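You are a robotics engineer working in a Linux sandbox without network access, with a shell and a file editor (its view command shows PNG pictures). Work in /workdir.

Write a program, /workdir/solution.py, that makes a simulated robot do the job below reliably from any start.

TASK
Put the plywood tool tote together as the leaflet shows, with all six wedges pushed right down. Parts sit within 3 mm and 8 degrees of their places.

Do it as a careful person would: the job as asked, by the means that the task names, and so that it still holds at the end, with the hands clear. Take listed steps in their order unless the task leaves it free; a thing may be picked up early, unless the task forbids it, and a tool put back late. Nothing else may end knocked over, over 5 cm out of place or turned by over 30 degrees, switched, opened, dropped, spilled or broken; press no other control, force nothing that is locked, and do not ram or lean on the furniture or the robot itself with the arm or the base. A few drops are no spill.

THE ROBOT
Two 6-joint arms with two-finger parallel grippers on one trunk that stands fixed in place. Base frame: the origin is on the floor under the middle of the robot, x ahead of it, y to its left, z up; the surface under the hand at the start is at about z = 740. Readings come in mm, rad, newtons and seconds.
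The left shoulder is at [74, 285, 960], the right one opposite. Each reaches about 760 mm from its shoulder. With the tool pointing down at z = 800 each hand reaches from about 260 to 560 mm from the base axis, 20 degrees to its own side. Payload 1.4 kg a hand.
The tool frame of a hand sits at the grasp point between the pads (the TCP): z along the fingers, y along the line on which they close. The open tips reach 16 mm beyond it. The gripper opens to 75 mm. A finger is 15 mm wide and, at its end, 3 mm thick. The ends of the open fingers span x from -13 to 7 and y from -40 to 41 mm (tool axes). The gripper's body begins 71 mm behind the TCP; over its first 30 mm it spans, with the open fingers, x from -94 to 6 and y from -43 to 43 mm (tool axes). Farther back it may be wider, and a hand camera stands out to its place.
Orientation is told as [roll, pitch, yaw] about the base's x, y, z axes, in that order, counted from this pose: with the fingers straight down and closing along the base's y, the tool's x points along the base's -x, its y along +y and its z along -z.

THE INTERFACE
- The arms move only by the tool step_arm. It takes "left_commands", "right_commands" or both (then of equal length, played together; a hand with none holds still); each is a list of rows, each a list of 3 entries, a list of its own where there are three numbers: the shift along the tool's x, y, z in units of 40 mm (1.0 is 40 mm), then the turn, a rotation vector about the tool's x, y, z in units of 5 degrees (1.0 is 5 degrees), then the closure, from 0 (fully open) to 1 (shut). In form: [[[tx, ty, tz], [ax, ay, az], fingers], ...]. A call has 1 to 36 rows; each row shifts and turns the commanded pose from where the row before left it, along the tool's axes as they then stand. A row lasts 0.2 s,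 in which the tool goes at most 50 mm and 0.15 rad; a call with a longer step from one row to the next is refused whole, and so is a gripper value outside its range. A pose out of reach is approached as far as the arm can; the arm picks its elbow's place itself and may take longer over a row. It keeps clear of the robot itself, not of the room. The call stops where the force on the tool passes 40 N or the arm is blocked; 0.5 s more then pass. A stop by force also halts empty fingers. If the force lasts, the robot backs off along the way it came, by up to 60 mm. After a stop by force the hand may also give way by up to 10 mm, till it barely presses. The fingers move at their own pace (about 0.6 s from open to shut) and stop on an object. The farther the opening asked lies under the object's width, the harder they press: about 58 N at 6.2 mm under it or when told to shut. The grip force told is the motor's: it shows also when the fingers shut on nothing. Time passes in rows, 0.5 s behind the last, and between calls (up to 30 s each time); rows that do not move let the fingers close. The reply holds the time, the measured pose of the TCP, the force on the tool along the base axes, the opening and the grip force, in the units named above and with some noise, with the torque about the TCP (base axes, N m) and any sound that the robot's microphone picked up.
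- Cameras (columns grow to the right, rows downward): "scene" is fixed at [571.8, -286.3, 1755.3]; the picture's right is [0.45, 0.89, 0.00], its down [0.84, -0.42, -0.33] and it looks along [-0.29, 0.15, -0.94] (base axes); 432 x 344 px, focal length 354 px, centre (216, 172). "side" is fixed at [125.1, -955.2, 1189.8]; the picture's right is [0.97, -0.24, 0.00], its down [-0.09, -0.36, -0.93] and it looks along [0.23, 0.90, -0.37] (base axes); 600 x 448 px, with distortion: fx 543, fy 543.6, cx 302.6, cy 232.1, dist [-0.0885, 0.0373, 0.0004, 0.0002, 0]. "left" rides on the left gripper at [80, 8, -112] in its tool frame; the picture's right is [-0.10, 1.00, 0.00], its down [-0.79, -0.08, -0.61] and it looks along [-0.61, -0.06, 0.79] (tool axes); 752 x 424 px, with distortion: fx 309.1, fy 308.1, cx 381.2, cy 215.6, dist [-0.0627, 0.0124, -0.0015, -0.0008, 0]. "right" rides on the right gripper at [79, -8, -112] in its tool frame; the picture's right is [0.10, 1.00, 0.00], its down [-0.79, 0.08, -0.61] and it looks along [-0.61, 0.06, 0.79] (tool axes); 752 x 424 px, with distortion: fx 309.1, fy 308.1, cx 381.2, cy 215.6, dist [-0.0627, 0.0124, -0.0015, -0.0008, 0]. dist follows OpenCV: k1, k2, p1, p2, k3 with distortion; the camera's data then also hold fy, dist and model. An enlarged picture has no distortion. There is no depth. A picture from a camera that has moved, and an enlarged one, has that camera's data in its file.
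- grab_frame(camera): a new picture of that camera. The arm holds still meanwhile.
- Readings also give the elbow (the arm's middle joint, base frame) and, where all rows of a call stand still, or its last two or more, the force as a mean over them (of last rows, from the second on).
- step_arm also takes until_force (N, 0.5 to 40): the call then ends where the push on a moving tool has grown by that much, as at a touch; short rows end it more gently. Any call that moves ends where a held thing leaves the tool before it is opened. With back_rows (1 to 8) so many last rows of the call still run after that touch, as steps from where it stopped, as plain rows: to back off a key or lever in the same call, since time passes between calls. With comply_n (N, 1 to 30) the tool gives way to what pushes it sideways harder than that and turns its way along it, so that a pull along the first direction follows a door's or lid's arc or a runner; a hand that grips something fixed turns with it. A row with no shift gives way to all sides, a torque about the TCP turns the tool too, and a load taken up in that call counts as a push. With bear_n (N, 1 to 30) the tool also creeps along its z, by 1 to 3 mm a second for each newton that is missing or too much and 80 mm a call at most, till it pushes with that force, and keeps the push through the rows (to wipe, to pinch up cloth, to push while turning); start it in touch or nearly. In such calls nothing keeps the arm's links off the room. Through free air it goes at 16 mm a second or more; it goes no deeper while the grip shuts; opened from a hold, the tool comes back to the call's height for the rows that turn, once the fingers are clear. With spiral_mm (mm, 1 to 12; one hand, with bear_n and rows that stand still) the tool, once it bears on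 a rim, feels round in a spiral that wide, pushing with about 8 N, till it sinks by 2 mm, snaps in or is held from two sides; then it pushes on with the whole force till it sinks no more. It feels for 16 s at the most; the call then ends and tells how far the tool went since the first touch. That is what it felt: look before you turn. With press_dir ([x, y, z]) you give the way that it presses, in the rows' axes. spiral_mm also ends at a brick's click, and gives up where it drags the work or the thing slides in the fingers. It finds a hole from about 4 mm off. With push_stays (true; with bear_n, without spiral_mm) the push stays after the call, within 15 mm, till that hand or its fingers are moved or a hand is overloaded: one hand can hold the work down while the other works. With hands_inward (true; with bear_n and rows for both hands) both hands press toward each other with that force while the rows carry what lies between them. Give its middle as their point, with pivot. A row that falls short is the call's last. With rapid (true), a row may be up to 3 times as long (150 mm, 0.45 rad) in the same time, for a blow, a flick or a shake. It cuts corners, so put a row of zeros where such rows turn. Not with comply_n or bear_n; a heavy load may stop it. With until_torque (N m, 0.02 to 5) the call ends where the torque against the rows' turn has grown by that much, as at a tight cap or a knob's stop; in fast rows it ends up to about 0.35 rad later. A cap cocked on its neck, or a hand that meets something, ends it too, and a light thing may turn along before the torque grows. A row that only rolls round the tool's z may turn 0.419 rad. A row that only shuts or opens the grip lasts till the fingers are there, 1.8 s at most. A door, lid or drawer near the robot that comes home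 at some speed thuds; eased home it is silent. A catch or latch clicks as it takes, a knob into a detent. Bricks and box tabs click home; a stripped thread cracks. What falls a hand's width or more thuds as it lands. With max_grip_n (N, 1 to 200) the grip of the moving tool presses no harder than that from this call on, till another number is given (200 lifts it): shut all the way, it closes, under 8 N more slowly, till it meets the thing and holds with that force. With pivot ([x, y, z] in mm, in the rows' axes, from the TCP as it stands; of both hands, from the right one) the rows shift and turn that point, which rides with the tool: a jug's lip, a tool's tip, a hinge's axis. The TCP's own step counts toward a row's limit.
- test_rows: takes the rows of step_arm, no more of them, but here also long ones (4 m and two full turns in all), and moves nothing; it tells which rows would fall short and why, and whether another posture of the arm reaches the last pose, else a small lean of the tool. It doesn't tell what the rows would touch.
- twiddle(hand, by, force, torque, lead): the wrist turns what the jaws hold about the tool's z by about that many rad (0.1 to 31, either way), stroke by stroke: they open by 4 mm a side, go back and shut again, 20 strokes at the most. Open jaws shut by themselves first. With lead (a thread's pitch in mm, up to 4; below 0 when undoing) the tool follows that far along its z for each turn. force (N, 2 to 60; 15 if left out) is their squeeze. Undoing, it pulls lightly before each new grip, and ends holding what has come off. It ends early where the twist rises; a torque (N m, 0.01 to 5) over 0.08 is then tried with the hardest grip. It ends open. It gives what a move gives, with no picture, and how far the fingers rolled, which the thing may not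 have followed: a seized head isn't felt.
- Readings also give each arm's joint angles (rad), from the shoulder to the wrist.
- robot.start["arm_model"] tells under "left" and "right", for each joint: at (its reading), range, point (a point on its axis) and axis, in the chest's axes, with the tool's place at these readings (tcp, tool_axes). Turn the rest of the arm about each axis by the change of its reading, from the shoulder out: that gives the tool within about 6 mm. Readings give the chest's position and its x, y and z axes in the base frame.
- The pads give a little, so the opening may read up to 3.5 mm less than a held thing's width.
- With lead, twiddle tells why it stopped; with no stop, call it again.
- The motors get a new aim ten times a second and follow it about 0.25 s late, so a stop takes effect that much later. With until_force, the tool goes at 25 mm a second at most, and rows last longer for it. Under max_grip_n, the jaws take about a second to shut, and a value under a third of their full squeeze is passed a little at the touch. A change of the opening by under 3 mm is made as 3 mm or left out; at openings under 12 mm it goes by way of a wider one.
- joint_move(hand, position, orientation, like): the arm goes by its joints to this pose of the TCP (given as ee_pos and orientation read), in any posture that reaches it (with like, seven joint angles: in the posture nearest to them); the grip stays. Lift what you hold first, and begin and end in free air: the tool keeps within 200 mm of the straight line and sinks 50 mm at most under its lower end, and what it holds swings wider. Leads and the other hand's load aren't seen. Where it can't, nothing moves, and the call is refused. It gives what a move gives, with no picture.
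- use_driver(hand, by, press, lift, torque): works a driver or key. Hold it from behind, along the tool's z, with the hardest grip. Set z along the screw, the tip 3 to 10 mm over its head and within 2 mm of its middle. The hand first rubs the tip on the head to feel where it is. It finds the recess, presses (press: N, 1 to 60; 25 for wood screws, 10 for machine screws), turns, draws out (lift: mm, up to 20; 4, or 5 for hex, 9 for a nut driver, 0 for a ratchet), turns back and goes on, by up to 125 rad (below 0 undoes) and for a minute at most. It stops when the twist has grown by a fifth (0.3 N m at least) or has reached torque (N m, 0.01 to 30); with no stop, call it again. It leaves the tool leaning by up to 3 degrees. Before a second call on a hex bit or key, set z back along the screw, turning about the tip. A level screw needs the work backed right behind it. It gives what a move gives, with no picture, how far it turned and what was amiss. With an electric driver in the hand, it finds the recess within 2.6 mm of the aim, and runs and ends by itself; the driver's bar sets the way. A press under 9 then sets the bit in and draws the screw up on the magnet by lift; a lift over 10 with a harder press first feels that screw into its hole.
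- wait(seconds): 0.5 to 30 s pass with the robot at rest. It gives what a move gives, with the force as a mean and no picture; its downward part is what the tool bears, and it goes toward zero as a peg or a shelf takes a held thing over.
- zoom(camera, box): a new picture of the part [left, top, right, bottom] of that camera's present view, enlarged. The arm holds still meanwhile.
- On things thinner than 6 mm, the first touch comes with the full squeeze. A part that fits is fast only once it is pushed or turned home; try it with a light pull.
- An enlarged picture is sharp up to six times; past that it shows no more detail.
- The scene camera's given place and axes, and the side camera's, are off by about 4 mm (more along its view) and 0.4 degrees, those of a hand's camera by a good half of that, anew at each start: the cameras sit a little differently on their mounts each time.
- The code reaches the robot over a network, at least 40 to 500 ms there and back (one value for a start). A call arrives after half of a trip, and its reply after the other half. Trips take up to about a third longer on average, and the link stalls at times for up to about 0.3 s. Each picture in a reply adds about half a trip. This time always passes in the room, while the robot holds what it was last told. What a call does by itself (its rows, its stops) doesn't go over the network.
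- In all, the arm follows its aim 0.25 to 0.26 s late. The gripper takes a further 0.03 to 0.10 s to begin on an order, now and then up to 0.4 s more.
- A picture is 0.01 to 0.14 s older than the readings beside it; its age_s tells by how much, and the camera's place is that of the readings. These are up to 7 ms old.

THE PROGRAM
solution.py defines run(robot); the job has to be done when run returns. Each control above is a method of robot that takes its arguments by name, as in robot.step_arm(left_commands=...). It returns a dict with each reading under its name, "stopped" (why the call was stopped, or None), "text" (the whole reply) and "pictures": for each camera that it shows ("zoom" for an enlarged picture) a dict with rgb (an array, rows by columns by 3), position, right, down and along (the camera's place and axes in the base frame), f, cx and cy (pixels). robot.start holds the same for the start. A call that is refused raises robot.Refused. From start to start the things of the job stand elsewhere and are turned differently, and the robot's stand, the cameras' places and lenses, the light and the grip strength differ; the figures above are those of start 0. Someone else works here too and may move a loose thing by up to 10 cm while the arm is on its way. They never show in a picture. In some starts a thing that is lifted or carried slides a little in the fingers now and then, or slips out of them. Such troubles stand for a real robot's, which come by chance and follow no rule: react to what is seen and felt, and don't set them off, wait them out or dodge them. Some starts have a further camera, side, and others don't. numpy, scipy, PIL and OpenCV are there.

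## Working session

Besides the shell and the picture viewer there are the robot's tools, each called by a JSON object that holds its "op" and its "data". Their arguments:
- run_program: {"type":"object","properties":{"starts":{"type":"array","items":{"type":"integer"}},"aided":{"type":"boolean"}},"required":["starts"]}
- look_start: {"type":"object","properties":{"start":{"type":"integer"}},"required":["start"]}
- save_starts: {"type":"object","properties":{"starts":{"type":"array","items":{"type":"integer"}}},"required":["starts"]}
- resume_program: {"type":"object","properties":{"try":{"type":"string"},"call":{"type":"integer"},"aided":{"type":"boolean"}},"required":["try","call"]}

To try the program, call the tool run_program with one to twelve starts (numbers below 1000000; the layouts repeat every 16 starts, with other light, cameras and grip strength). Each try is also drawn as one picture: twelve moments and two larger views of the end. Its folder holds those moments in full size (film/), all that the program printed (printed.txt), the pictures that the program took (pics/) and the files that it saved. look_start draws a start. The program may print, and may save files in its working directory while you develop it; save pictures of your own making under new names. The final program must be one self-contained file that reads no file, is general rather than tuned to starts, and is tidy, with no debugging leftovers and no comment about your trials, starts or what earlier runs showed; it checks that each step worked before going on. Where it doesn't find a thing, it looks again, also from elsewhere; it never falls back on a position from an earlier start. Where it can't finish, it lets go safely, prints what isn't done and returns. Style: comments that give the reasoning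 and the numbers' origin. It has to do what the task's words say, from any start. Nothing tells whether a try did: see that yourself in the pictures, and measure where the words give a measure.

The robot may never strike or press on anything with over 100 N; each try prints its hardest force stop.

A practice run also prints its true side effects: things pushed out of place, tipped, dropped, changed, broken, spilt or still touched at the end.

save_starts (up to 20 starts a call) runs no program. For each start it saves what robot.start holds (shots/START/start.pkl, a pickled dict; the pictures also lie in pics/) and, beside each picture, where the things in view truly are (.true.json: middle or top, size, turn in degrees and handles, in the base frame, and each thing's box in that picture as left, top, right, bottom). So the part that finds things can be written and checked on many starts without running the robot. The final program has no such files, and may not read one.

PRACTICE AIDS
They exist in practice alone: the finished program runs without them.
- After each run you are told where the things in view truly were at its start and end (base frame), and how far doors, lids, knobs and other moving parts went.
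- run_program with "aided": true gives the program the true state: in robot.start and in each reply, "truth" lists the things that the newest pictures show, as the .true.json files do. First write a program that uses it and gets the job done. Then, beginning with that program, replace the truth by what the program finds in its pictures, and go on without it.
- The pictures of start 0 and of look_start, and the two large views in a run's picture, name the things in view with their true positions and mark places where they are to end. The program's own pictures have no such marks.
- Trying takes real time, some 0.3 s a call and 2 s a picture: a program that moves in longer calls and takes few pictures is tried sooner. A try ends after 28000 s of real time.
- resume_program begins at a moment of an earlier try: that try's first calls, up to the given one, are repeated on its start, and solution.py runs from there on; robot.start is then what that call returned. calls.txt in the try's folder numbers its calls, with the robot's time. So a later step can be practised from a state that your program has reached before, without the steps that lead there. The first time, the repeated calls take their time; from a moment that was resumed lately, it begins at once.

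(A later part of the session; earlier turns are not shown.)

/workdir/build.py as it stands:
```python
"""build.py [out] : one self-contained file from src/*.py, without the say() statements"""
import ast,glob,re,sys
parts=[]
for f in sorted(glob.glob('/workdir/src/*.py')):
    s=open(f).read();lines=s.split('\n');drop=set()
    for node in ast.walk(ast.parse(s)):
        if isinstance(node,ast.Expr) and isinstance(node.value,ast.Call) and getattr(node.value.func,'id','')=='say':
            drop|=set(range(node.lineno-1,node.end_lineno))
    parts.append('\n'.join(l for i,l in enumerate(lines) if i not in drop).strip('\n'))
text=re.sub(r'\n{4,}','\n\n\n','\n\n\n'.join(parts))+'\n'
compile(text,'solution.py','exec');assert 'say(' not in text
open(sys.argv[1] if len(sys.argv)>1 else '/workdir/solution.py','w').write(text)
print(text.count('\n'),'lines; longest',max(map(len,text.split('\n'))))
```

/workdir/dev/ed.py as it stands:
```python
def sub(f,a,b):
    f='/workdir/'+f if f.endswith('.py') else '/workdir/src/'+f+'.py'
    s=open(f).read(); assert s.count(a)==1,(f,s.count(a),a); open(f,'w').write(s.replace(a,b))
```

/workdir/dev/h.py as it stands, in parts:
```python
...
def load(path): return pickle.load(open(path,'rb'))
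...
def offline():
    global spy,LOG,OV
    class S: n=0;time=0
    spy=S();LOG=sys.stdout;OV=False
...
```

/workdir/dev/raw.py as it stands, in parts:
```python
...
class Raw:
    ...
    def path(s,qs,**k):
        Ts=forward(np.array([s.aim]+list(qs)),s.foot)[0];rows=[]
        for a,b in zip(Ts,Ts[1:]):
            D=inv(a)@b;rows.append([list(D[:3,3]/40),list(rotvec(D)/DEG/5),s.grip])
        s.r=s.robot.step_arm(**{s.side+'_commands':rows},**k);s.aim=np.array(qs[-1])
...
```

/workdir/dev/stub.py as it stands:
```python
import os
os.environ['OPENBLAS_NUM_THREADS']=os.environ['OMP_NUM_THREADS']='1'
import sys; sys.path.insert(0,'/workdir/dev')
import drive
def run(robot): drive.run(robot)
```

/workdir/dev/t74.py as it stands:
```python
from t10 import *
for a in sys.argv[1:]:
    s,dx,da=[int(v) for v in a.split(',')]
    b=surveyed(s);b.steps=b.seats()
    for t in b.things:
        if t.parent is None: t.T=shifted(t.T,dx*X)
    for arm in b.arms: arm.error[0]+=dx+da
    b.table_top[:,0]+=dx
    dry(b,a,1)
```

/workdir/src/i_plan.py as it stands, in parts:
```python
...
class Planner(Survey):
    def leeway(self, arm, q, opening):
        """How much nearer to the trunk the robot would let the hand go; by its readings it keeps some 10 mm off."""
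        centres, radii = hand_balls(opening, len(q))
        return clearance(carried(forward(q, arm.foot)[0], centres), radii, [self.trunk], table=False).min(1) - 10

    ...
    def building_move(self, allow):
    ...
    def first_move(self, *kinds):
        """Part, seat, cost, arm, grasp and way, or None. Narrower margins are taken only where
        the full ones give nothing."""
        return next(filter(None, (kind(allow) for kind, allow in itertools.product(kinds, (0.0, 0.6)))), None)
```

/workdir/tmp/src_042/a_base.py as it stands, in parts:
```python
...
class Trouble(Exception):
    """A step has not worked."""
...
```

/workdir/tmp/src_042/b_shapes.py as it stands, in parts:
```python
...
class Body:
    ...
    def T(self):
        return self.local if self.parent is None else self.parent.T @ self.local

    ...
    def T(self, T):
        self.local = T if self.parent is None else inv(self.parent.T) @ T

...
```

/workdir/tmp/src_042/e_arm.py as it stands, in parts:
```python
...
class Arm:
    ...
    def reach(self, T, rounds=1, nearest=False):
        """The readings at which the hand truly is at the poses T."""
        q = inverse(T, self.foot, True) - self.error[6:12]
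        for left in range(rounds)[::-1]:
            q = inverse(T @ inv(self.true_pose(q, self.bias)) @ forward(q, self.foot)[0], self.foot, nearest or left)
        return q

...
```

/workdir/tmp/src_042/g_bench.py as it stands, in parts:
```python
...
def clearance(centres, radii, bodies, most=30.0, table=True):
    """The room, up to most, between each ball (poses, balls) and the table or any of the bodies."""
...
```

```bash
cd /workdir/dev && sed -n 1,6p lib.py; grep -h "=====" ../runs/044_start204/log.txt ../runs/044_start220/log.txt ../runs/041_start48/log.txt | cut -c1-150
```

```text
import glob,os,sys,pickle,time
_ns=globals()
for _f in sorted(glob.glob('/workdir/src/*.py')):
    exec(compile(open(_f).read(),_f,'exec'),_ns)
np.set_printoptions(precision=2,suppress=True,linewidth=200)
from PIL import Image
[  19   23.9] ===== block [197. -42. 768.] part [ 240. -160.  761.] right 1.7 left 0.0 ask 0.6 lean 8 w 12.0
[  47   66.7] ===== block [ 204. -227.  768.] part [199.  11. 761.] right 1.8 left 0.0 ask 0.0 lean 15 w 12.0
[  94  127.5] ===== end [369.  40. 740.] part [317. 279. 749.] left 1.8 left 0 ask 0.0 lean 20 w 9.0
[ 133  188.3] ===== end [ 369. -169.  740.] part [ 320. -498.  749.] right 1.8 left 0 ask 0.0 lean 20 w 9.0
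[ 170  239.9] ===== table [ 315. -283.  761.] part [200. -87. 768.] right 0.7 left 0 ask 0.0 lean 10 w 12.0
[ 194  300.7] ===== wedge [ 339. -181.  776.] part [ 313. -284.  761.] right 3.5 left 0.0 ask 0.0 lean 25 w 16.0
[ 239  365.5] ===== table [308. 408. 761.] part [197. -43. 767.] left 0.7 left 0 ask 0.0 lean 10 w 12.0
[ 263  426.2] ===== wedge [399.  50. 776.] part [308. 409. 761.] left 5.4 left 0.0 ask 0.6 lean 25 w 16.0
[ 304  481.7] ===== table [ 278. -563.  761.] part [ 208. -273.  768.] right 0.7 left 0 ask 0.0 lean 15 w 12.0
[ 327  539.8] ===== wedge [ 397. -182.  776.] part [ 277. -562.  761.] right 4.4 left 0.0 ask 0.0 lean 5 w 16.0
[ 370  597.3] ===== table [497. 403. 761.] part [ 201. -135.  768.] left 2.3 left 0 ask 0.0 lean 25 w 12.0
[ 393  657.7] ===== wedge [338.  50. 776.] part [495. 400. 761.] left 5.7 left 14 ask 3.3 lean 46 w 16.0
[ 441  727.9] ===== side [423. -65. 776.] part [ 341. -444.  749.] right 1.0 left 0 ask 0.0 lean 10 w 9.0
[ 484  785.2] ===== side [311. -65. 776.] part [337. 226. 749.] left 0.9 left 0 ask 0.0 lean 10 w 9.0
[ 523  840.9] ===== divider [366. -31. 776.] part [355. 177. 749.] left 0.9 left 0 ask 0.0 lean 20 w 9.0
[ 564  897.4] ===== divider [367. -98. 776.] part [ 361. -393.  749.] right 0.7 left 0 ask 0.0 lean 10 w 9.0
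[ 605  954.6] ===== bar [366. -65. 866.] part [495. -85. 767.] right 1.1 left 0 ask 0.0 lean 10 w 20.0
[ 666 1036.8] ===== wedge [ 365. -180.  876.] part [ 202. -180.  768.] right 5.6 left 6.0 ask 1.7 lean 6 w 12.0
[  27   42.7] ===== block [203. -40. 768.] part [205.  14. 761.] left 0.8 left 0.0 ask 0.0 lean 5 w 12.0
[  54   84.6] ===== block [ 215. -223.  768.] part [ 251. -157.  761.] right 1.8 left 0.0 ask 0.0 lean 0 w 16.0
[ 105  172.6] ===== end [372.  48. 740.] part [321. 282. 749.] left 1.8 left 0 ask 0.0 lean 20 w 9.0
[ 143  238.8] ===== end [ 372. -162.  740.] part [ 331. -494.  749.] right 1.8 left 0 ask 0.0 lean 20 w 9.0
[ 182  302.4] ===== table [ 416. -330.  761.] part [204. -85. 768.] right 0.8 left 0 ask 0.0 lean 10 w 12.0
[ 206  367.1] ===== wedge [ 401. -174.  776.] part [ 413. -328.  761.] right 4.6 left 0.0 ask 0.0 lean 5 w 16.0
[ 249  440.7] ===== table [329. 367. 761.] part [203. -40. 767.] left 0.8 left 0 ask 0.0 lean 10 w 12.0
[ 273  508.7] ===== wedge [343.  59. 776.] part [329. 365. 761.] left 4.9 left 8.2 ask 2.1 lean 45 w 16.0
[ 324  598.1] ===== table [ 338. -280.  761.] part [ 211. -271.  768.] right 0.9 left 0 ask 0.0 lean 10 w 12.0
[ 347  657.5] ===== wedge [ 340. -173.  776.] part [ 338. -279.  761.] right 4.5 left 0.0 ask 0.0 lean 5 w 16.0
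[ 388  718.0] ===== table [320. 377. 761.] part [ 205. -133.  768.] left 1.6 left 0 ask 0.0 lean 5 w 12.0
[ 413  787.9] ===== wedge [401.  58. 776.] part [318. 373. 761.] left 5.3 left 0.0 ask 0.6 lean 25 w 16.0
[ 457  854.7] ===== side [426. -58. 776.] part [ 352. -443.  749.] right 1.0 left 0 ask 0.0 lean 10 w 9.0
[ 504  927.5] ===== side [315. -57. 776.] part [341. 230. 749.] left 1.0 left 0 ask 0.0 lean 10 w 9.0
[ 557 1011.6] ===== divider [372. -23. 776.] part [361. 180. 749.] left 0.9 left 0 ask 0.0 lean 20 w 9.0
[ 593 1065.6] ===== divider [371. -90. 776.] part [ 370. -392.  749.] right 0.7 left 0 ask 0.0 lean 10 w 9.0
[ 634 1129.6] ===== bar [371. -57. 866.] part [502. -81. 767.] right 1.1 left 0 ask 0.0 lean 10 w 20.0
[ 703 1227.7] ===== wedge [ 369. -172.  876.] part [ 207. -178.  768.] right 3.6 left 6.0 ask 1.7 lean 1 w 12.0
[ 752 1298.5] ===== wedge [371.  59. 874.] part [ 209. -225.  768.] right 5.8 left 0.0 ask 0.0 lean 20 w 16.0
[  21   27.5] ===== block [214. -14. 768.] part [246. -16. 761.] left 0.9 left 0.0 ask 0.0 lean 0 w 12.0
[  52   74.2] ===== block [ 217. -196.  768.] part [ 184. -115.  761.] right 3.9 left 0.0 ask 0.6 lean 20 w 16.0
[  80  120.4] ===== block [ 214. -105.  768.] part [181.  20. 761.] right 7.9 left 0.0 ask 0.0 lean 10 w 12.0
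[ 107  157.9] ===== table [561. 359. 746.] part [ 272. -221.  746.] left 4.5 left 0 ask 0.0 lean 20 w 16.0
[ 131  202.2] ===== block [213. -61. 768.] part [560. 359. 746.] left 6.4 left 13.4 ask 3.1 lean 65 w 16.0
[ 180  279.6] ===== end [367.   5. 740.] part [354. 250. 749.] left 1.8 left 0 ask 0.0 lean 20 w 9.0
[ 220  348.6] ===== end [ 368. -205.  740.] part [ 377. -515.  749.] right 1.8 left 0 ask 0.0 lean 20 w 9.0
[ 260  411.3] ===== table [ 232. -595.  761.] part [ 213. -106.  769.] right 0.6 left 0 ask 0.0 lean 5 w 12.0
[ 284  472.9] ===== table [ 361. -666.  746.] part [ 257. -562.  746.] right 1.5 left 0 ask 0.0 lean 15 w 16.0
[ 306  509.0] ===== table [ 284. -676.  746.] part [ 361. -665.  746.] right 1.5 left 0 ask 0.0 lean 15 w 16.0
[ 329  542.3] ===== table [ 216. -412.  761.] part [ 285. -673.  746.] right 1.9 left 0 ask 0.0 lean 40 w 16.0
[ 352  574.9] ===== block [ 213. -106.  768.] part [ 217. -413.  761.] right 1.0 left 0.0 ask 0.0 lean 5 w 12.0
[ 381  615.2] ===== table [ 207. -646.  761.] part [214. -61. 768.] right 0.7 left 0 ask 0.0 lean 0 w 12.0
[ 403  673.0] ===== wedge [335.  14. 776.] part [ 208. -644.  761.] right 4.5 left 0.0 ask 0.0 lean 5 w 16.0
[ 446  763.5] ===== table [ 255. -554.  761.] part [ 214. -108.  768.] right 0.7 left 0 ask 0.0 lean 0 w 12.0
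[ 469  824.5] ===== wedge [ 399. -216.  776.] part [ 255. -550.  761.] right 2.6 left 0.0 ask 0.0 lean 30 w 16.0
[ 505  878.4] ===== table [ 206. -507.  761.] part [ 213. -153.  768.] right 1.0 left 0 ask 0.0 lean 5 w 12.0
[ 529  945.9] ===== wedge [ 338. -217.  776.] part [ 205. -504.  761.] right 2.9 left 0.0 ask 0.0 lean 25 w 16.0
[ 565  996.2] ===== table [ 248. -564.  761.] part [213. -14. 768.] right 1.2 left 0 ask 0.0 lean 15 w 16.0
[ 583 1057.4] ===== table [ 218. -590.  761.] part [214. -14. 768.] right 1.0 left 0 ask 0.0 lean 0 w 12.0
[ 606 1126.4] ===== wedge [395.  16. 776.] part [ 217. -589.  761.] right 5.4 left 0.0 ask 0.0 lean 5 w 16.0
[ 626 1150.7] ===== table [ 268. -726.  746.] part [ 201. -573.  746.] right 1.6 left 0 ask 0.0 lean 20 w 16.0
[ 648 1185.3] ===== block [ 213. -107.  768.] part [ 269. -723.  746.] right 7.4 left 8.2 ask 2.1 lean 40 w 16.0
[ 675 1226.1] ===== wedge [395.  16. 776.] part [ 213. -106.  770.] right 6.5 left 0.0 ask 0.0 lean 5 w 16.0
[ 722 1299.6] ===== side [ 308. -105.  776.] part [344. 198. 749.] left 1.2 left 0 ask 0.0 lean 10 w 9.0
[ 773 1376.2] ===== side [ 419. -100.  776.] part [ 385. -461.  749.] right 0.8 left 0 ask 0.0 lean 10 w 9.0
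[ 817 1442.8] ===== divider [361. -69. 776.] part [332. 144. 749.] left 1.1 left 0 ask 0.0 lean 20 w 9.0
[ 862 1511.0] ===== divider [ 364. -135.  776.] part [ 394. -407.  749.] right 0.7 left 0 ask 0.0 lean 10 w 9.0
[ 901 1568.4] ===== bar [ 363. -102.  866.] part [ 491. -154.  767.] right 1.0 left 0 ask 0.0 lean 10 w 20.0
[ 962 1656.2] ===== wedge [358.  14. 874.] part [ 212. -244.  768.] right 3.2 left 0.0 ask 0.0 lean 10 w 16.0
[ 978 1685.0] ===== wedge [359.  14. 874.] part [ 212. -245.  768.] left 3.7 left 0.0 ask 0.0 lean 20 w 16.0
[ 996 1719.1] ===== wedge [359.  14. 874.] part [ 212. -245.  768.] right 4.1 left 0.0 ask 0.0 lean 5 w 16.0
[1044 1794.8] ===== wedge [ 366. -217.  874.] part [ 213. -199.  768.] right 3.5 left 5.2 ask 1.5 lean 0 w 12.0
```

```bash
cd /workdir/dev && cat > cfg.py <<'EOF'
OV='keep'
TROUBLES=5
DROP={}
RESUME='/workdir/runs/044_start204/ck_755.pkl'
EOF
cp stub.py ../solution.py; nohup python t74.py 12,-10,0 0,-10,10 3,0,10 1,0,0 2,0,0 4,0,0 5,0,0 6,0,0 7,0,0 8,0,0 9,0,0 10,0,0 11,0,0 13,0,0 14,0,0 15,0,0 1,-10,10 5,-10,10 6,-10,10 > ../tmp/d3.txt 2>&1 &
```

```text
(no output)
```

{"op": "resume_program", "data": {"try": "044_start204", "call": 755}}

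```text
start 204: the program ran to its end; ended at 1266 s after 58 calls; force stops 0; side effects: none; picture: runs/046_start204/film.png
truly, at the start (base frame, mm): tote floor middle [351.0, -62.0, 758.0], turned -94.0 degrees; handle bar middle [505.0, -84.0, 767.0], turned -84.0 degrees; tote end middle [327.0, 280.0, 824.0], turned 20.0 degrees; tote side middle [346.0, 228.0, 776.0], turned 20.0 degrees; tote divider middle [365.0, 176.0, 776.0], turned 20.0 degrees; tote end middle [332.0, -496.0, 824.0], turned -22.0 degrees; tote side middle [353.0, -445.0, 776.0], turned -22.0 degrees; tote divider middle [373.0, -394.0, 776.0], turned -22.0 degrees; wedge middle [210.0, 12.0, 763.0], turned 60.0 degrees; wedge middle [209.0, -87.0, 770.0], turned -88.0 degrees; wedge middle [211.0, -133.0, 770.0], turned -88.0 degrees; wedge middle [213.0, -179.0, 770.0], turned -88.0 degrees; wedge middle [252.0, -159.0, 763.0], turned 9.0 degrees; wedge middle [217.0, -271.0, 770.0], turned -88.0 degrees; wedge block middle [212.0, -156.0, 754.0], turned -88.0 degrees; left panel holder middle [346.0, 228.0, 752.0], turned -70.0 degrees
truly, at the end (base frame, mm): tote floor middle [377.0, -64.0, 758.0], turned -89.0 degrees; handle bar middle [377.0, -63.0, 866.0], turned -90.0 degrees; tote end middle [376.0, 42.0, 815.0], turned 0.0 degrees; tote side middle [321.0, -64.0, 803.0], turned -90.0 degrees; tote divider middle [376.0, -29.0, 803.0], turned 0.0 degrees; tote end middle [378.0, -168.0, 815.0], turned 0.0 degrees; tote side middle [432.0, -63.0, 803.0], turned 90.0 degrees; tote divider middle [377.0, -97.0, 803.0], turned 0.0 degrees; wedge middle [377.0, 53.0, 876.0], turned 91.0 degrees; wedge middle [348.0, -180.0, 778.0], turned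 91.0 degrees; wedge middle [346.0, 52.0, 778.0], turned 90.0 degrees; wedge middle [379.0, -179.0, 876.0], turned -90.0 degrees; wedge middle [406.0, 53.0, 778.0], turned 91.0 degrees; wedge middle [408.0, -180.0, 778.0], turned 91.0 degrees
Hitch: the left hand has fallen short of its aim.
The tote is together and all six wedges are down.
```

```bash
cd /workdir && cp tmp/solution_042.py solution.py; W=220 ./lg 046_start204 | head -60; cat tmp/d3.txt | grep -v "^\["
```

```text
[ 755 1165.9] CHECKPOINT 755 cpu 1
[ 755 1165.9] ===== wedge [365. 52. 874.] part [ 205. -226. 768.] left 3.4 left 0.0 ask 0.0 lean 30 w 16.0
[ 755 1165.9] route sag 0 False
[ 763 1182.5] TROUBLE the left hand has fallen short of its aim
[ 763 1182.5] CHECKPOINT 763 cpu 4
[ 764 1184.5] back off left [8.]
[ 765 1186.2] route sag 0 False
[ 772 1194.4] CHECKPOINT 772 cpu 6
[ 772 1194.4] ===== wedge [365. 52. 874.] part [ 204. -226. 768.] right 3.9 left 0.0 ask 0.0 lean 15 w 16.0
[ 780 1212.3] take miss 0.84 [ 1.68 -0.23 1. 0.07 0.03 -0.1 ]
[ 781 1213.6] gap 15.1
[ 783 1215.7] in hand [ 2.1 -0. 0.5 0. 0.3 -0.1] (44, 1.0)
[ 783 1215.7] CHECKPOINT 783 cpu 9
[ 783 1215.7] route sag 0 True
[ 784 1222.7] way wedge left 0.0 ask 0.0
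[ 786 1227.0] doubt with other 0.22
[ 789 1227.0] in hand [ 1.5 0. 1.5 -0.2 1. -0.4] (141, 1.0)
[ 789 1227.0] at [42.] [[-10.9, -1.6, 0.0]] [-1.1 -1.9 0.6]
[ 793 1233.4] in hand [ 1.5 0. 1.4 -0.1 0.6 -0.4] (86, 0.97)
[ 793 1233.4] at [25.5] [[-0.1, -0.6, 0.0]] [0.2 0.5 0.2]
[ 796 1236.5] in hand [ 1.5 -0.1 1.3 -0.2 0.6 -0.2] (55, 0.98)
[ 796 1236.5] at [11.8] [[0.5, -0.1, 0.0]] [0.1 0.4 0.3]
[ 799 1239.3] in hand [ 1.4 0. 1.4 -0. 0.5 -0.1] (33, 1.0)
[ 799 1239.3] at [0.2] [[-0.2, 0.4, 0.0]] [0. 0. 0.3]
[ 802 1241.7] in hand [ 1.5 0.1 1.3 -0. 0.5 -0. ] (33, 1.0)
[ 802 1241.7] at [0.1] [[-0.2, 0.5, 0.0]] [-0. -0.1 0.1]
[ 807 1246.1] left at [0.1] [[0.0, 0.7, 0.0]] [-0.3 0.3 -0.4] (79, 0.98)
[ 807 1246.1] CHECKPOINT 807 cpu 15
[ 807 1246.1] route sag 0 False
12,-10,0 bl:r1.3/10 bl:r2.1/15 SLIDE[343. -61.]-4>[375. -62.]-1 en:l1.8/-20 en:r1.8/-20 ta[296. 341.]:l0.7/10 we:l4.6/25 ta[ 382. -313.]:r0.8/10 we:r3.9/25 ta[ 552. -372.]:r1.2/15 we:r1.8/-55 ta[292. 401.]:l1.8/5 we:l5.9/25A1.5 si:r1.0/-10 si:l1.0/-10 di:l0.9/-20 di:r0.7/-10 ba:r1.2/10w20 we:r4.1/-1A1.7 we:l3.2/-35 196 s
0,-10,10 bl:l0.9/0 ta[ 347. -693.]:r2.8/-5A0.7 bl:r7.5/40A3.1 bl:r3.0/30 bl:r8.8/20A0.6 SLIDE[ 362. -174.]4>[ 364. -103.]-0 en:l1.8/-20 en:r1.8/-20 ta[ 297. -576.]:r0.7/5 we:r4.4/5 ta[ 286. -592.]:r0.7/5 we:r4.4/5 ta[302. 403.]:l0.8/5 we:l7.7/30A2.5 ta[ 428. -340.]:r1.6/5 we:r4.5/5 si:l1.2/-10 si:r0.8/-10 di:l1.3/-10 di:r0.6/-10 ba:r0.9/10w20 we:r3.9/-1A1.7 we:r3.9/-10 253 s
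3,0,10 bl:l2.5/15 bl:l5.2/15A2.1 SLIDE[370.  36.]-12>[385.  14.]0 en:r1.8/-20 en:l1.8/-20 ta[ 302. -479.]:r0.6/0 we:r3.8/25 ta[ 329. -445.]:r0.6/-5 we:r4.1/25A0.6 ta[316. 549.]:l0.6/-5 we:l2.9/30 ta[292. 549.]:l0.6/-5 we:l2.9/30 si:l1.2/-10 si:r0.9/-10 di:r0.8/-10 di:l0.7/-10 ba:l1.2/30w20 we:l4.9/4A1.7 we:r3.7/-5A1.5 235 s
1,0,0 bl:l0.9/0 bl:l0.9/-15 bl:l1.0/-15 ta[ 325. -549.]:r3.8/-10A0.2 bl:r5.1/34A1.7 SLIDE[400. -19.]-7>[401.  -8.]0 en:r1.8/-20 en:l1.7/-40 we:l4.7/-45A2.1 we:r3.5/25 we:l4.7/25A0.6 we:r3.0/40 si:r1.3/-30 si:l0.9/-10 di:l0.8/-20 di:r0.8/-20 ba:r1.4/30w20 we:r1.5/-50 we:l1.5/-45 81 s
2,0,0 bl:l0.9/-15 bl:r0.9/-20 bl:l1.2/-35 SLIDE[518.  44.]-9>[494.   8.]-0 en:r1.7/-40 en:l1.7/-40 we:r4.7/-45A2.1 we:l4.0/35 we:r4.3/30 we:l3.0/40 si:l2.4/-40 si:r1.3/-30 di:r1.1/-30 di:l1.0/-30 ba:l2.6/20w20 we:r2.3/-45 we:l1.9/-40 66 s
4,0,0 bl:l1.0/-20 bl:l1.1/-25 bl:r1.1/-15 bl:l1.2/-30 SLIDE[546.  39.]5>[536.  16.]0 re[582. 457.]:l4.0/-20A0.5 en:r1.8/-40 en:l1.7/-40 we:l5.7/-45A2.1 we:r4.8/40 we:l3.5/25 we:r3.1/45 si:r3.3/-50w57 si:l1.4/-30 di:r1.4/-40 di:l1.2/-40 ba:l0.8PASSw20 we:l3.5/-35 we:r2.6/-45 76 s
5,0,0 SLIDE[393. 127.]7>[405.  44.]-1 en:r1.8/-40 en:l1.8/-20 we:r4.7/-45A2.1 we:l3.0/25 we:r4.6/-45A2.1 we:l2.7/40 si:l1.2/-10 si:r1.0/-10 di:r0.9/-20 di:l0.7/-10 ba:l1.4/20w20 we:l1.6/-40 we:r1.4/-50 58 s
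6,0,0 bl:r1.1/0 ta[295. 350.]:l6.6/-10A1.1 bl:r5.9/40A1.5 SLIDE[412. -66.]5>[407. -70.]-0 en:r1.8/-40 en:l1.7/-40 we:l4.9/-45A2.1 we:r3.0/25 we:l4.6/-45A2.1 we:r2.6/40 si:r1.3/-30 si:l1.2/-30 di:l1.0/-30 di:r0.8/-20 ba:r1.7/10w20 we:l1.7/-40 we:r1.6/-45 61 s
7,0,0 re[ 505. -511.]:r3.9/-20A0.5 en:r1.8/-40 en:l1.7/-40 we:r4.7/35 we:l4.5/30 we:r3.6/40 we:l3.3/30 si:r3.2/-50w57 si:l1.2/-30 di:r1.4/-40 di:l1.0/-30 ba:r3.4/-30w20A0.4 we:r2.4/-40 we:l1.7/-50 55 s
8,0,0 ta[480. 377.]:l1.5/-15 bl:l6.1/45A2.5 SLIDE[ 521. -186.]-13>[514. -74.]1 re[ 559. -673.]:r4.6/-20A0.7 en:l1.8/-40 en:r1.7/-40 we:l5.3/-45A2.1 we:r3.0/35 we:l4.9/-45A2.1 we:r2.6/-55 si:r2.5/-40w57 si:l1.6/-40 di:l1.4/-40 di:r0.9/-30 ba:r1.5PASSw20 we:l2.7/-40 we:r2.5/-45 68 s
9,0,0 bl:l1.0/-15 bl:l1.5/-15 SLIDE[458. 159.]-0>[440.  84.]-0 en:l1.7/-40 en:r1.7/-40 we:r5.4/-45A2.1 we:l3.2/25 we:r4.6/-45A2.1 we:l2.7/35 si:l1.4/-30 si:r1.2/-30 di:r1.1/-30 di:l0.8/-20 ba:l1.6/0w20 we:l2.0/-40 we:r1.9/-35 57 s
10,0,0 bl:l0.8/-20 bl:l1.1/-25 ta[477. 508.]:l1.3/-55 bl:l0.8/-30 SLIDE[530. -18.]-11>[495.  -5.]-0 re[520. 510.]:l2.9/-10A0.5 en:r1.7/-40 en:l1.7/-40 we:r5.1/5 we:l4.0/35 we:r4.9/-45A2.1 we:l3.3/35 si:r3.1/-40 si:l1.3/-30 di:l1.1/-30 di:r1.0/-30 ba:l3.0/-30w20A0.4 we:r2.3/-50 we:l2.1/-40 71 s
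11,0,0 bl:r0.8/-15 SLIDE[532.  34.]6>[512.   9.]1 en:r1.7/-40 en:l1.7/-40 we:r5.3/-45A2.1 we:l5.0/-45A2.1 we:l4.7/-45A2.1 we:r3.0/45 si:r2.9/-45w57 si:l1.3/-30 di:r1.2/-30 di:l1.1/-30 ba:r4.3/20w20A0.8 we:r2.3/-40 we:l1.9/-50 61 s
13,0,0 ta[ 527. -255.]:r1.6/-10 bl:r5.2/40A1.5 SLIDE[492. -28.]-7>[498. -44.]0 re[577. 415.]:l4.1/-40A0.5 en:r1.7/-40 en:l1.7/-40 we:l5.0/-45A2.1 we:r3.2/25 we:l4.7/-45A2.1 we:r2.3/-50 si:r2.5/-40w57 si:l1.4/-30 di:l1.2/-40 di:r1.0/-30 ba:l2.5/-30w20 we:l2.4/-45 we:r2.0/-40 59 s
```

```bash
cd /workdir && sed -n 230,470p src/j_work.py
```

```text
    # Setting in

    def best_way(self, arm, seat):
        """The way into the seat that suits the part as it really lies in the hand, or None."""
        grasp = np.array([arm.grasp])
        grasp["T"], grasp["span"] = inv(arm.held.local), grasp["width"] + 4 * arm.holds_by_edges()
        for allow in (0.0, 1.0):
            best = (np.inf, None)
            for way in seat.ways():
                if way.cost < best[0]:
                    best = min(best, (self.rate_seating(arm, arm.held, way, grasp, allow)[0], way), key=lambda b: b[0])
            if best[1]:
                return best[1]
        return None

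    def bring(self, arm, seat):
        """Carries the held part to just before its seat, with a look from higher up on the way in case
        someone has moved things. Returns the way in, or None if there is none with this grip."""
        def waiting(way, up):
            return shifted(way.at(way.depth + 15), up * Z + (1 + up / 20) * way.aside()) @ inv(arm.held.local)

        way = self.best_way(arm, seat)
        if way is None or seat.part is arm.held:        # the latter is in its seat already, but not right in
            return way
        self.make_room(arm, [waiting(way, 0), way.at(way.left) @ inv(arm.held.local)])
        for up in (60, 85, 40):
            q = arm.reach(waiting(way, up), 2)
            if spare(q) > 0 and self.room(arm, q, self.obstacles(arm, other=False))[0] > 15:
                self.travel(arm, q)
                fit = self.watch(arm, whole=True)
                self.check_seen(fit, self.group(seat.on), seat.on.name)
                if arm.held.shape is not WEDGE and (arm.has_slid or not fit.agrees([arm.held], 25, 0.66)):
                    self.examine(arm)
                way = self.best_way(arm, seat)
                break
        if way:
            self.travel(arm, arm.angles(waiting(way, 0)))
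            arm.way_out = waiting(way, 0)
        return way

    def footholds(self, arm, margin):
        """Angles that have the shut fingertips 18 mm over the floor, between its feet. Room between
        the ends is scarce, so the poses with the best margin(angles) are varied over a few rounds."""
        low, high = np.array([(-np.pi, 0, -np.pi, -60, -48), (np.pi, 60 * DEG, np.pi, 60, 48)])
        numbers = self.random.uniform(low, high, (1500, 5))
        for _ in range(4):
            azimuth, lean, spin, x, y = numbers.T
            T = np.tile(np.eye(4), (len(x), 1, 1))
            T[:, :3, :3] = Rotation.from_euler("ZYZ", np.c_[azimuth, np.pi - lean, spin]).as_matrix()
            T[:, :3, 3] = apply(self.floor.T, np.c_[x, y, np.full(len(x), DECK_Z + 18)])
            q = arm.reach(backed(T, FINGERTIP))
            able = spare(q) > 10 * DEG
            if not able.any():
                return q[able]
            q, margins = q[able], margin(q[able])
            best = numbers[able][np.argsort(-np.minimum(margins, 4))[:40]]
            numbers = np.repeat(best, 8, 0) + self.random.normal(0, 0.04 * (high - low), (8 * len(best), 5))
            numbers = np.clip(numbers, low - (9, 0, 9, 0, 0), high + (9, 0, 9, 0, 0))       # the two turns have no end
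        return q

    def helper_for(self, arm, way, gate):
        """Brings the other hand to where its camera best shows how the held part meets the gate. For an end
        it also holds the floor down, which is too light to stay put. Returns the further cameras to use."""
        part, other, holds = arm.held, arm.other, way.kind == "end"
        across = np.eye(3) - 0.7 * np.outer(way.direction(), way.direction())

        def doubt():
            pictures = self.views(arm, part, [other.camera], self.focus(way, part, gate), True, self.imagined)
            shown = self.in_view(pictures)
            fit = Fit(pictures, shown, self.hiders(), self.freedoms(pictures, shown, {part: self.in_hand(arm, 2)}), 0)
            spreads = fit.doubt_between(part, way.on, apply(part.T, way.keys), fit.foreseen())
            return np.sqrt(np.linalg.eigvalsh(across @ spreads @ across).max())

        def margin(qs):
            centres, radii = other.balls(qs, other.opening)
            apart = clearance(centres, radii, ghosts, 50, table=False).min(1)
            return np.minimum(clearance(centres, radii, bodies).min(1) - (11 if holds else 25), (apart - 30) / 2)

        if way.kind not in ("end", "side", "divider", "bar", "wedge"):     # the other seats are roomy
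            return []
        ghosts = []     # the working arm all along its way
        for short in np.linspace(way.left, gate + 15, 2 + int(gate / 80)):
            arm.show(arm.angles(way.at(short) @ inv(part.local)))
            ghosts += [Body("", body.shape, body.T) for body in arm.bodies + [part]]
        arm.show(arm.q, arm.aim - arm.q)
        self.ready(other, 0 if holds else 75)
        bodies, middle = self.obstacles(other), self.focus(way, part, gate).mean(0)
        options = self.footholds(other, margin) if holds else self.viewpoints(other, middle, 200, 460, 15)
        q = self.best_of(other, options, lambda qs: margin(qs) > 0, lambda: 8 * doubt(), 20)
        if q is None:
            say("no helper")
            self.park(other)
            return [self.scene]
        self.travel(other, q)
        self.fit([self.picture(other.camera)], tries=3)
        say("doubt with other", doubt())
        if holds:
            height = apply(inv(self.floor.T), apply(other.hand.T, FINGERTIP * Z))[2] - DECK_Z
            other.busy, other.way_out = True, shifted(other.hand.T, 8 * Z)
            down = shifted(other.hand.T, -height * Z)
            must(other.line(down, 6))
            must(other.line(down, force=-14 * Z, shake=0.5, calm=3))
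        return [other.camera]

    def feed(self, arm, way):
        """Lines the held part up before each gate, eases it through, and pushes it home.
        Returns the further cameras used."""
        part = arm.held
        up = 4.0 * (way.kind == "end")      # an end is lined up clear of the table, where nothing drags it
        lead = 3.5 * (way.kind in ("end", "bar"))       # a tongue may still stick on its chamfer

        def hand(short, aside=0.0 * Z):
            return shifted(way.at(short), aside) @ inv(part.local)

        def miss():
            beside = offsets(part, way, up)[1] * (1, 1, 0.3 if up else 1)
            return norm(beside, axis=1).max() / (1.6 if part.shape in (BAR, END) else 1.2)

        def look(gate, whole=False):
            fit = self.watch(arm, eyes, self.focus(way, part, gate), whole)
            self.check_seen(fit, [part], part.name)
            self.check_seen(fit, self.group(way.on), way.on.name)
            short = offsets(part, way)[0]
            arm.way_out = shifted(arm.hand.T, way.aside() - max(way.depth + 18 - short.min(), 0) * way.direction())
            say("   at", short.round(1), (offsets(part, way)[1] @ way.on.T[:3, :3]).round(1).tolist(),
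                (difference(part.T, way.at())[3:] @ way.on.T[:3, :3] / DEG).round(1), "bias", (arm.bias / DEG).round(1))
            return short.max()

        def push(short, newtons, aside=0.0 * Z, pace=4):
            point = apply(way.at(short), way.keys).mean(0)
            must(arm.line(hand(short, aside), pace, 1.0, 3, newtons * way.direction() - 3 * Z * bool(up), point))

        def passes(gate):
            for _ in range(3):
                must(arm.settle(hand(gate + 5.5, up * Z), miss))
                look(gate)
                if miss() < 1:
                    break
            if up:
                must(arm.line(hand(gate + 7, -1.5 * Z), 3, 0.8, 2))
                push(gate + 7, 0)
                push(gate - 14, 4)
            else:
                push(gate - lead - 7, 0, pace=3)
            aside = np.zeros(3)
            for radius in (2.5, 3.5, 5):
                if look(gate) < gate - lead - 2.5:
                    return True
                if way.on is self.bar and self.bar.home[0, 3] * np.sign(way.local[0, 3]) < -2.5:
                    raise Trouble("the bar has slid, and the end covers its hole")
                # It has met the rim. Pressed on lightly, it is slid toward the opening and round it.
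                aside = np.clip(aside + offsets(part, way)[1].mean(0), -6, 6)
                push(gate - lead - 1, 2.5, aside)
                must(arm.stir(way.direction(), radius))
                say("   stirred", radius, aside.round(1))
            return look(gate) < gate - lead - 2.5

        arm.busy = True
        gates = [gate for gate in way.gates if way.left + 3 < gate < offsets(part, way)[0].max() + 6]
        eyes = self.helper_for(arm, way, (gates + [0])[0])
        look((gates + [0])[0], True)
        for gate in gates:
            if way.kind == "bar" and gate != gates[0]:
                # Borne on the window's sill, the bar adds more to the tote's hold on the table than to its drag.
                for short in np.linspace(gates[0] - 15, gate + 20, 5)[1:]:
                    must(arm.line(hand(short, -3 * Z), 8, 0.8, 1))
                    if look(gates[0]) > short + 20:
                        raise Trouble("the bar drags the tote along")
                eyes = self.helper_for(arm, way, gate)
                look(gate)
            if not any(passes(gate) for _ in range(3)):
                raise Trouble(f"the {part.name} doesn't go in")
        # A hard push that meets nothing makes the soft arm swerve, so a wedge is first lowered freely.
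        # One in the bar then also draws that back to the middle.
        for _ in range(3 * (way.kind == "wedge")):
            push(way.left + 1, 0, -self.floor.T[:3, 0] * (self.bar.home[0, 3] if way.on is self.bar else 0))
            look(0)
            if way.on is not self.bar or abs(self.bar.home[0, 3]) < 1:
                break
        beyond = 0.0
        for newtons in [0] if way.left else way.pushes:
            push(way.left - beyond, newtons)
            short = look(0)
            if (-0.8 if part.shape is BAR else -np.inf) < short < 0.8:
                break
            beyond += short * (part.shape is BAR)       # it has no stop, and friction holds it back
        arm.relax()
        if way.depth and short > way.gates[-1] - 2.5:
            raise Trouble(f"the {part.name} isn't far enough in to be let go")
        return eyes

    def release(self, arm):
        arm.held, arm.way_out = None, backed(arm.hand.T, arm.grasp["depth"] + 15)
        arm.set_opening(arm.grasp["width"] + arm.grasp["gape"])
        self.withdraw(arm)

    def press(self, part, seat, newtons):
        """Presses the middle of the part's top down with shut fingertips. Returns the arm that did, if one can."""
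        way, top = seat.facing(part), np.array([0, 0, part.shape.high[2]])
        turns = self.downward(900, 50)[:, :3, :3]
        # Leaning fingertips touch with the lowest side of their 12 x 6 mm end.
        touch = np.c_[np.tanh(-4 * turns[:, 2, :2]) * (5, 2.5) - (0.7, 0), np.full(len(turns), FINGERTIP)]

        def hands(T, up):
            poses = np.tile(np.eye(4), (len(turns), 1, 1))
            poses[:, :3, :3], poses[:, :3, 3] = turns, apply(T, top) + up * Z - (turns @ touch[..., None])[..., 0]
            return poses

        costs = []
        for arm in self.arms:
            stages = [(hands(way.at(), 3), 0.0), (hands(part.T, 25), 0.0)]
            costs.append(self.rate(arm, stages, self.obstacles(arm, [part], other=False), 0.3) +
                         3 * (1 + turns[:, 2, 2]) + 0.1 * np.nan_to_num(travel_time(arm.reach(stages[1][0]), arm.q)))
        which, k = np.unravel_index(np.argmin(costs), (2, len(turns)))
        if costs[which][k] == np.inf:
            return None
        arm = self.arms[which]
        say("PRESS", arm.side, newtons, "lean", round(angle_between(turns[k, :, 2], -Z) / DEG), round(costs[which][k], 1))
        self.ready(arm, 0)
        self.make_room(arm, [hands(part.T, 0)[k]])
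        self.travel(arm, arm.angles(hands(part.T, 25)[k]))
        self.inspect(arm, part, seat)
        arm.way_out, over = hands(part.T, 30)[k], hands(part.T, 5)[k]
        must(arm.settle(over, lambda: norm((arm.hand.T @ (*touch[k], 1) - over @ (*touch[k], 1))[:2]) / 1.5))
        must(arm.line(hands(part.T, 0)[k], 3, 0.8))
        # On a part that is stuck, each mm more adds 0.6 N.
        goal = way.at(max(offsets(part, way)[0].mean() - 15, 0))
        for force in (2, newtons):
            must(arm.line(hands(goal, 0)[k], 4, 0.8, 3, -force * Z, apply(goal, top)))
        self.withdraw(arm)
        return arm
```

```bash
cd /workdir && cat tmp/d3.txt | grep -v "^\[" | tail -5; pgrep -fa t74; cat > tmp/e046.py <<'EOF'
import sys;sys.path.insert(0,'/workdir/dev')
from ed import sub
sub('i_plan','''            # The trunk's place among the things is only as good as the scene camera's, to some 10 mm, and
            # the robot doesn't run into itself; so room that seems to be lacking there counts for little.
            by_trunk = np.minimum((clearance(centres, radii, [self.trunk], table=False) - need).min(1),
                                  self.leeway(arm, q[able], opening[able]))
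            room = np.minimum(room, np.maximum(by_trunk, by_trunk / 6))
''','''            # The trunk's place among the things is only as good as the scene camera's, to some 10 mm, and
            # the robot doesn't run into itself; so room that seems to be lacking there counts for less.
            by_trunk = (clearance(centres, radii, [self.trunk], table=False) - need).min(1)
            for mm, share in ((by_trunk, 1 / 6), (self.leeway(arm, q[able], opening[able]), 1 / 3)):
                room = np.minimum(room, np.maximum(mm, share * mm))
''')
sub('i_plan','''        """How much nearer to the trunk the robot would let the hand go; by its readings it keeps some 10 mm off."""''',
'''        """How much nearer to the trunk the robot would let the hand go. It goes by its
        readings, and test_rows has it keep 5 to 12 mm off."""''')
sub('i_plan','''table=False).min(1) - 10
''','''table=False).min(1) - 9
''')
sub('k_job','''            return
        if not move:
            raise Trouble(f"no hand can''','''            return
        move = move or self.building_move(0.9)      # the last resort leaves next to no margin
        if not move:
            raise Trouble(f"no hand can''')
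EOF
python tmp/e046.py; cd dev; cat > t75.py <<'EOF'
from h import *
offline()
b=load('/workdir/runs/044_start204/ck_755.pkl')
m=b.first_move(b.clearing_move,b.building_move)
part,seat,c,arm,g,way=m
print(arm.side,c,b.leeway(arm,arm.reach((part.T@g['come'])[None]),np.array([g['span']+g['gape']])))
EOF
python t75.py
```

```text
9,0,0 bl:l1.0/-15 bl:l1.5/-15 SLIDE[458. 159.]-0>[440.  84.]-0 en:l1.7/-40 en:r1.7/-40 we:r5.4/-45A2.1 we:l3.2/25 we:r4.6/-45A2.1 we:l2.7/35 si:l1.4/-30 si:r1.2/-30 di:r1.1/-30 di:l0.8/-20 ba:l1.6/0w20 we:l2.0/-40 we:r1.9/-35 57 s
10,0,0 bl:l0.8/-20 bl:l1.1/-25 ta[477. 508.]:l1.3/-55 bl:l0.8/-30 SLIDE[530. -18.]-11>[495.  -5.]-0 re[520. 510.]:l2.9/-10A0.5 en:r1.7/-40 en:l1.7/-40 we:r5.1/5 we:l4.0/35 we:r4.9/-45A2.1 we:l3.3/35 si:r3.1/-40 si:l1.3/-30 di:l1.1/-30 di:r1.0/-30 ba:l3.0/-30w20A0.4 we:r2.3/-50 we:l2.1/-40 71 s
11,0,0 bl:r0.8/-15 SLIDE[532.  34.]6>[512.   9.]1 en:r1.7/-40 en:l1.7/-40 we:r5.3/-45A2.1 we:l5.0/-45A2.1 we:l4.7/-45A2.1 we:r3.0/45 si:r2.9/-45w57 si:l1.3/-30 di:r1.2/-30 di:l1.1/-30 ba:r4.3/20w20A0.8 we:r2.3/-40 we:l1.9/-50 61 s
13,0,0 ta[ 527. -255.]:r1.6/-10 bl:r5.2/40A1.5 SLIDE[492. -28.]-7>[498. -44.]0 re[577. 415.]:l4.1/-40A0.5 en:r1.7/-40 en:l1.7/-40 we:l5.0/-45A2.1 we:r3.2/25 we:l4.7/-45A2.1 we:r2.3/-50 si:r2.5/-40w57 si:l1.4/-30 di:l1.2/-40 di:r1.0/-30 ba:l2.5/-30w20 we:l2.4/-45 we:r2.0/-40 59 s
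14,0,0 bl:l0.9/-10 ta[ 446. -472.]:r4.7/-10 bl:r6.6/42A3.1 SLIDE[528. 104.]-11>[490.  47.]-1 re[479. 555.]:l2.9/-10A0.5 en:r1.7/-40 en:l1.7/-40 we:r4.7/-45A2.1 we:l4.6/5 we:r3.9/40 we:l2.8/40 si:l2.4/-40 si:r1.4/-30 di:r1.2/-40 di:l0.9/-30 ba:l2.6/0w20 we:r2.1/-40 we:l1.9/-50 67 s
right 4.872573462393768 [0.46]
```

```bash
cd /workdir && python build.py && awk '{ if (length($0)>120) print FILENAME": "FNR }' solution.py; wc -l solution.py; cp solution.py tmp/solution_047.py; rm -rf tmp/src_047; cp -r src tmp/src_047; cat > dev/cfg.py <<'EOF'
OV='keep'
TROUBLES=5
DROP={}
EOF
python -c "import ast;ast.parse(open('solution.py').read())"; while pgrep -f t74.py >/dev/null; do sleep 5; done; grep -v "^\[" tmp/d3.txt | tail -4
```

```text
3121 lines; longest 120
3121 solution.py
15,0,0 bl:l0.8/-35 ta[410. 509.]:l1.8/-5 bl:l6.5/28A2.9 SLIDE[453.  -7.]1>[490.   2.]1 ta[ 409. -542.]:r2.3/-5A1.0 ta[ 563. -509.]:r1.8/-55A0.2 bl:r0.8/-35 en:r1.8/-40 en:l1.7/-40 we:r4.0/-45A1.5 we:l3.8/25 we:r3.9/25 we:l3.2/35 si:r2.5/-40 si:l1.2/-30 di:l1.0/-30 di:r0.9/-30 ba:l2.5/20w20 we:l1.5/-55 we:r1.5/-55 90 s
1,-10,10 bl:l0.9/0 bl:l0.9/-15 bl:l1.3/-5 ta[ 317. -549.]:r3.7/-10A0.2 bl:r5.1/34A1.7 SLIDE[390. -19.]-7>[393.  -8.]0 en:l1.8/-40 en:r1.8/-20 we:l4.7/-45A2.1 we:r3.5/25 we:l4.7/25A0.6 we:r3.1/40 si:r1.3/-30 si:l0.9/-10 di:l0.8/-20 di:r0.8/-20 ba:r1.3/30w20 we:r1.5/-50 we:l1.5/-45 83 s
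5,-10,10 SLIDE[383. 127.]7>[391.  44.]0 en:r1.8/-20 en:l1.8/-20 we:r4.8/-45A2.1 we:l3.0/25 we:r4.6/-45A2.1 we:l2.8/40 si:l1.0/-10 si:r0.9/-10 di:r0.9/-20 di:l0.7/-10 ba:l1.2/20w20 we:l1.7/-40 we:r1.5/-50 60 s
6,-10,10 bl:r1.2/-5 ta[286. 350.]:l6.5/-10A1.1 bl:r5.8/40A1.5 SLIDE[402. -66.]5>[393. -69.]-0 en:r1.8/-20 en:l1.7/-40 we:l5.2/-45A2.1 we:r3.0/25 we:l4.6/-45A2.1 we:r2.7/40 si:l1.1/-10 si:r1.1/-10 di:l0.9/-30 di:r0.7/-10 ba:r1.7/10w20 we:r1.8/-40 we:l1.6/-50 65 s
```

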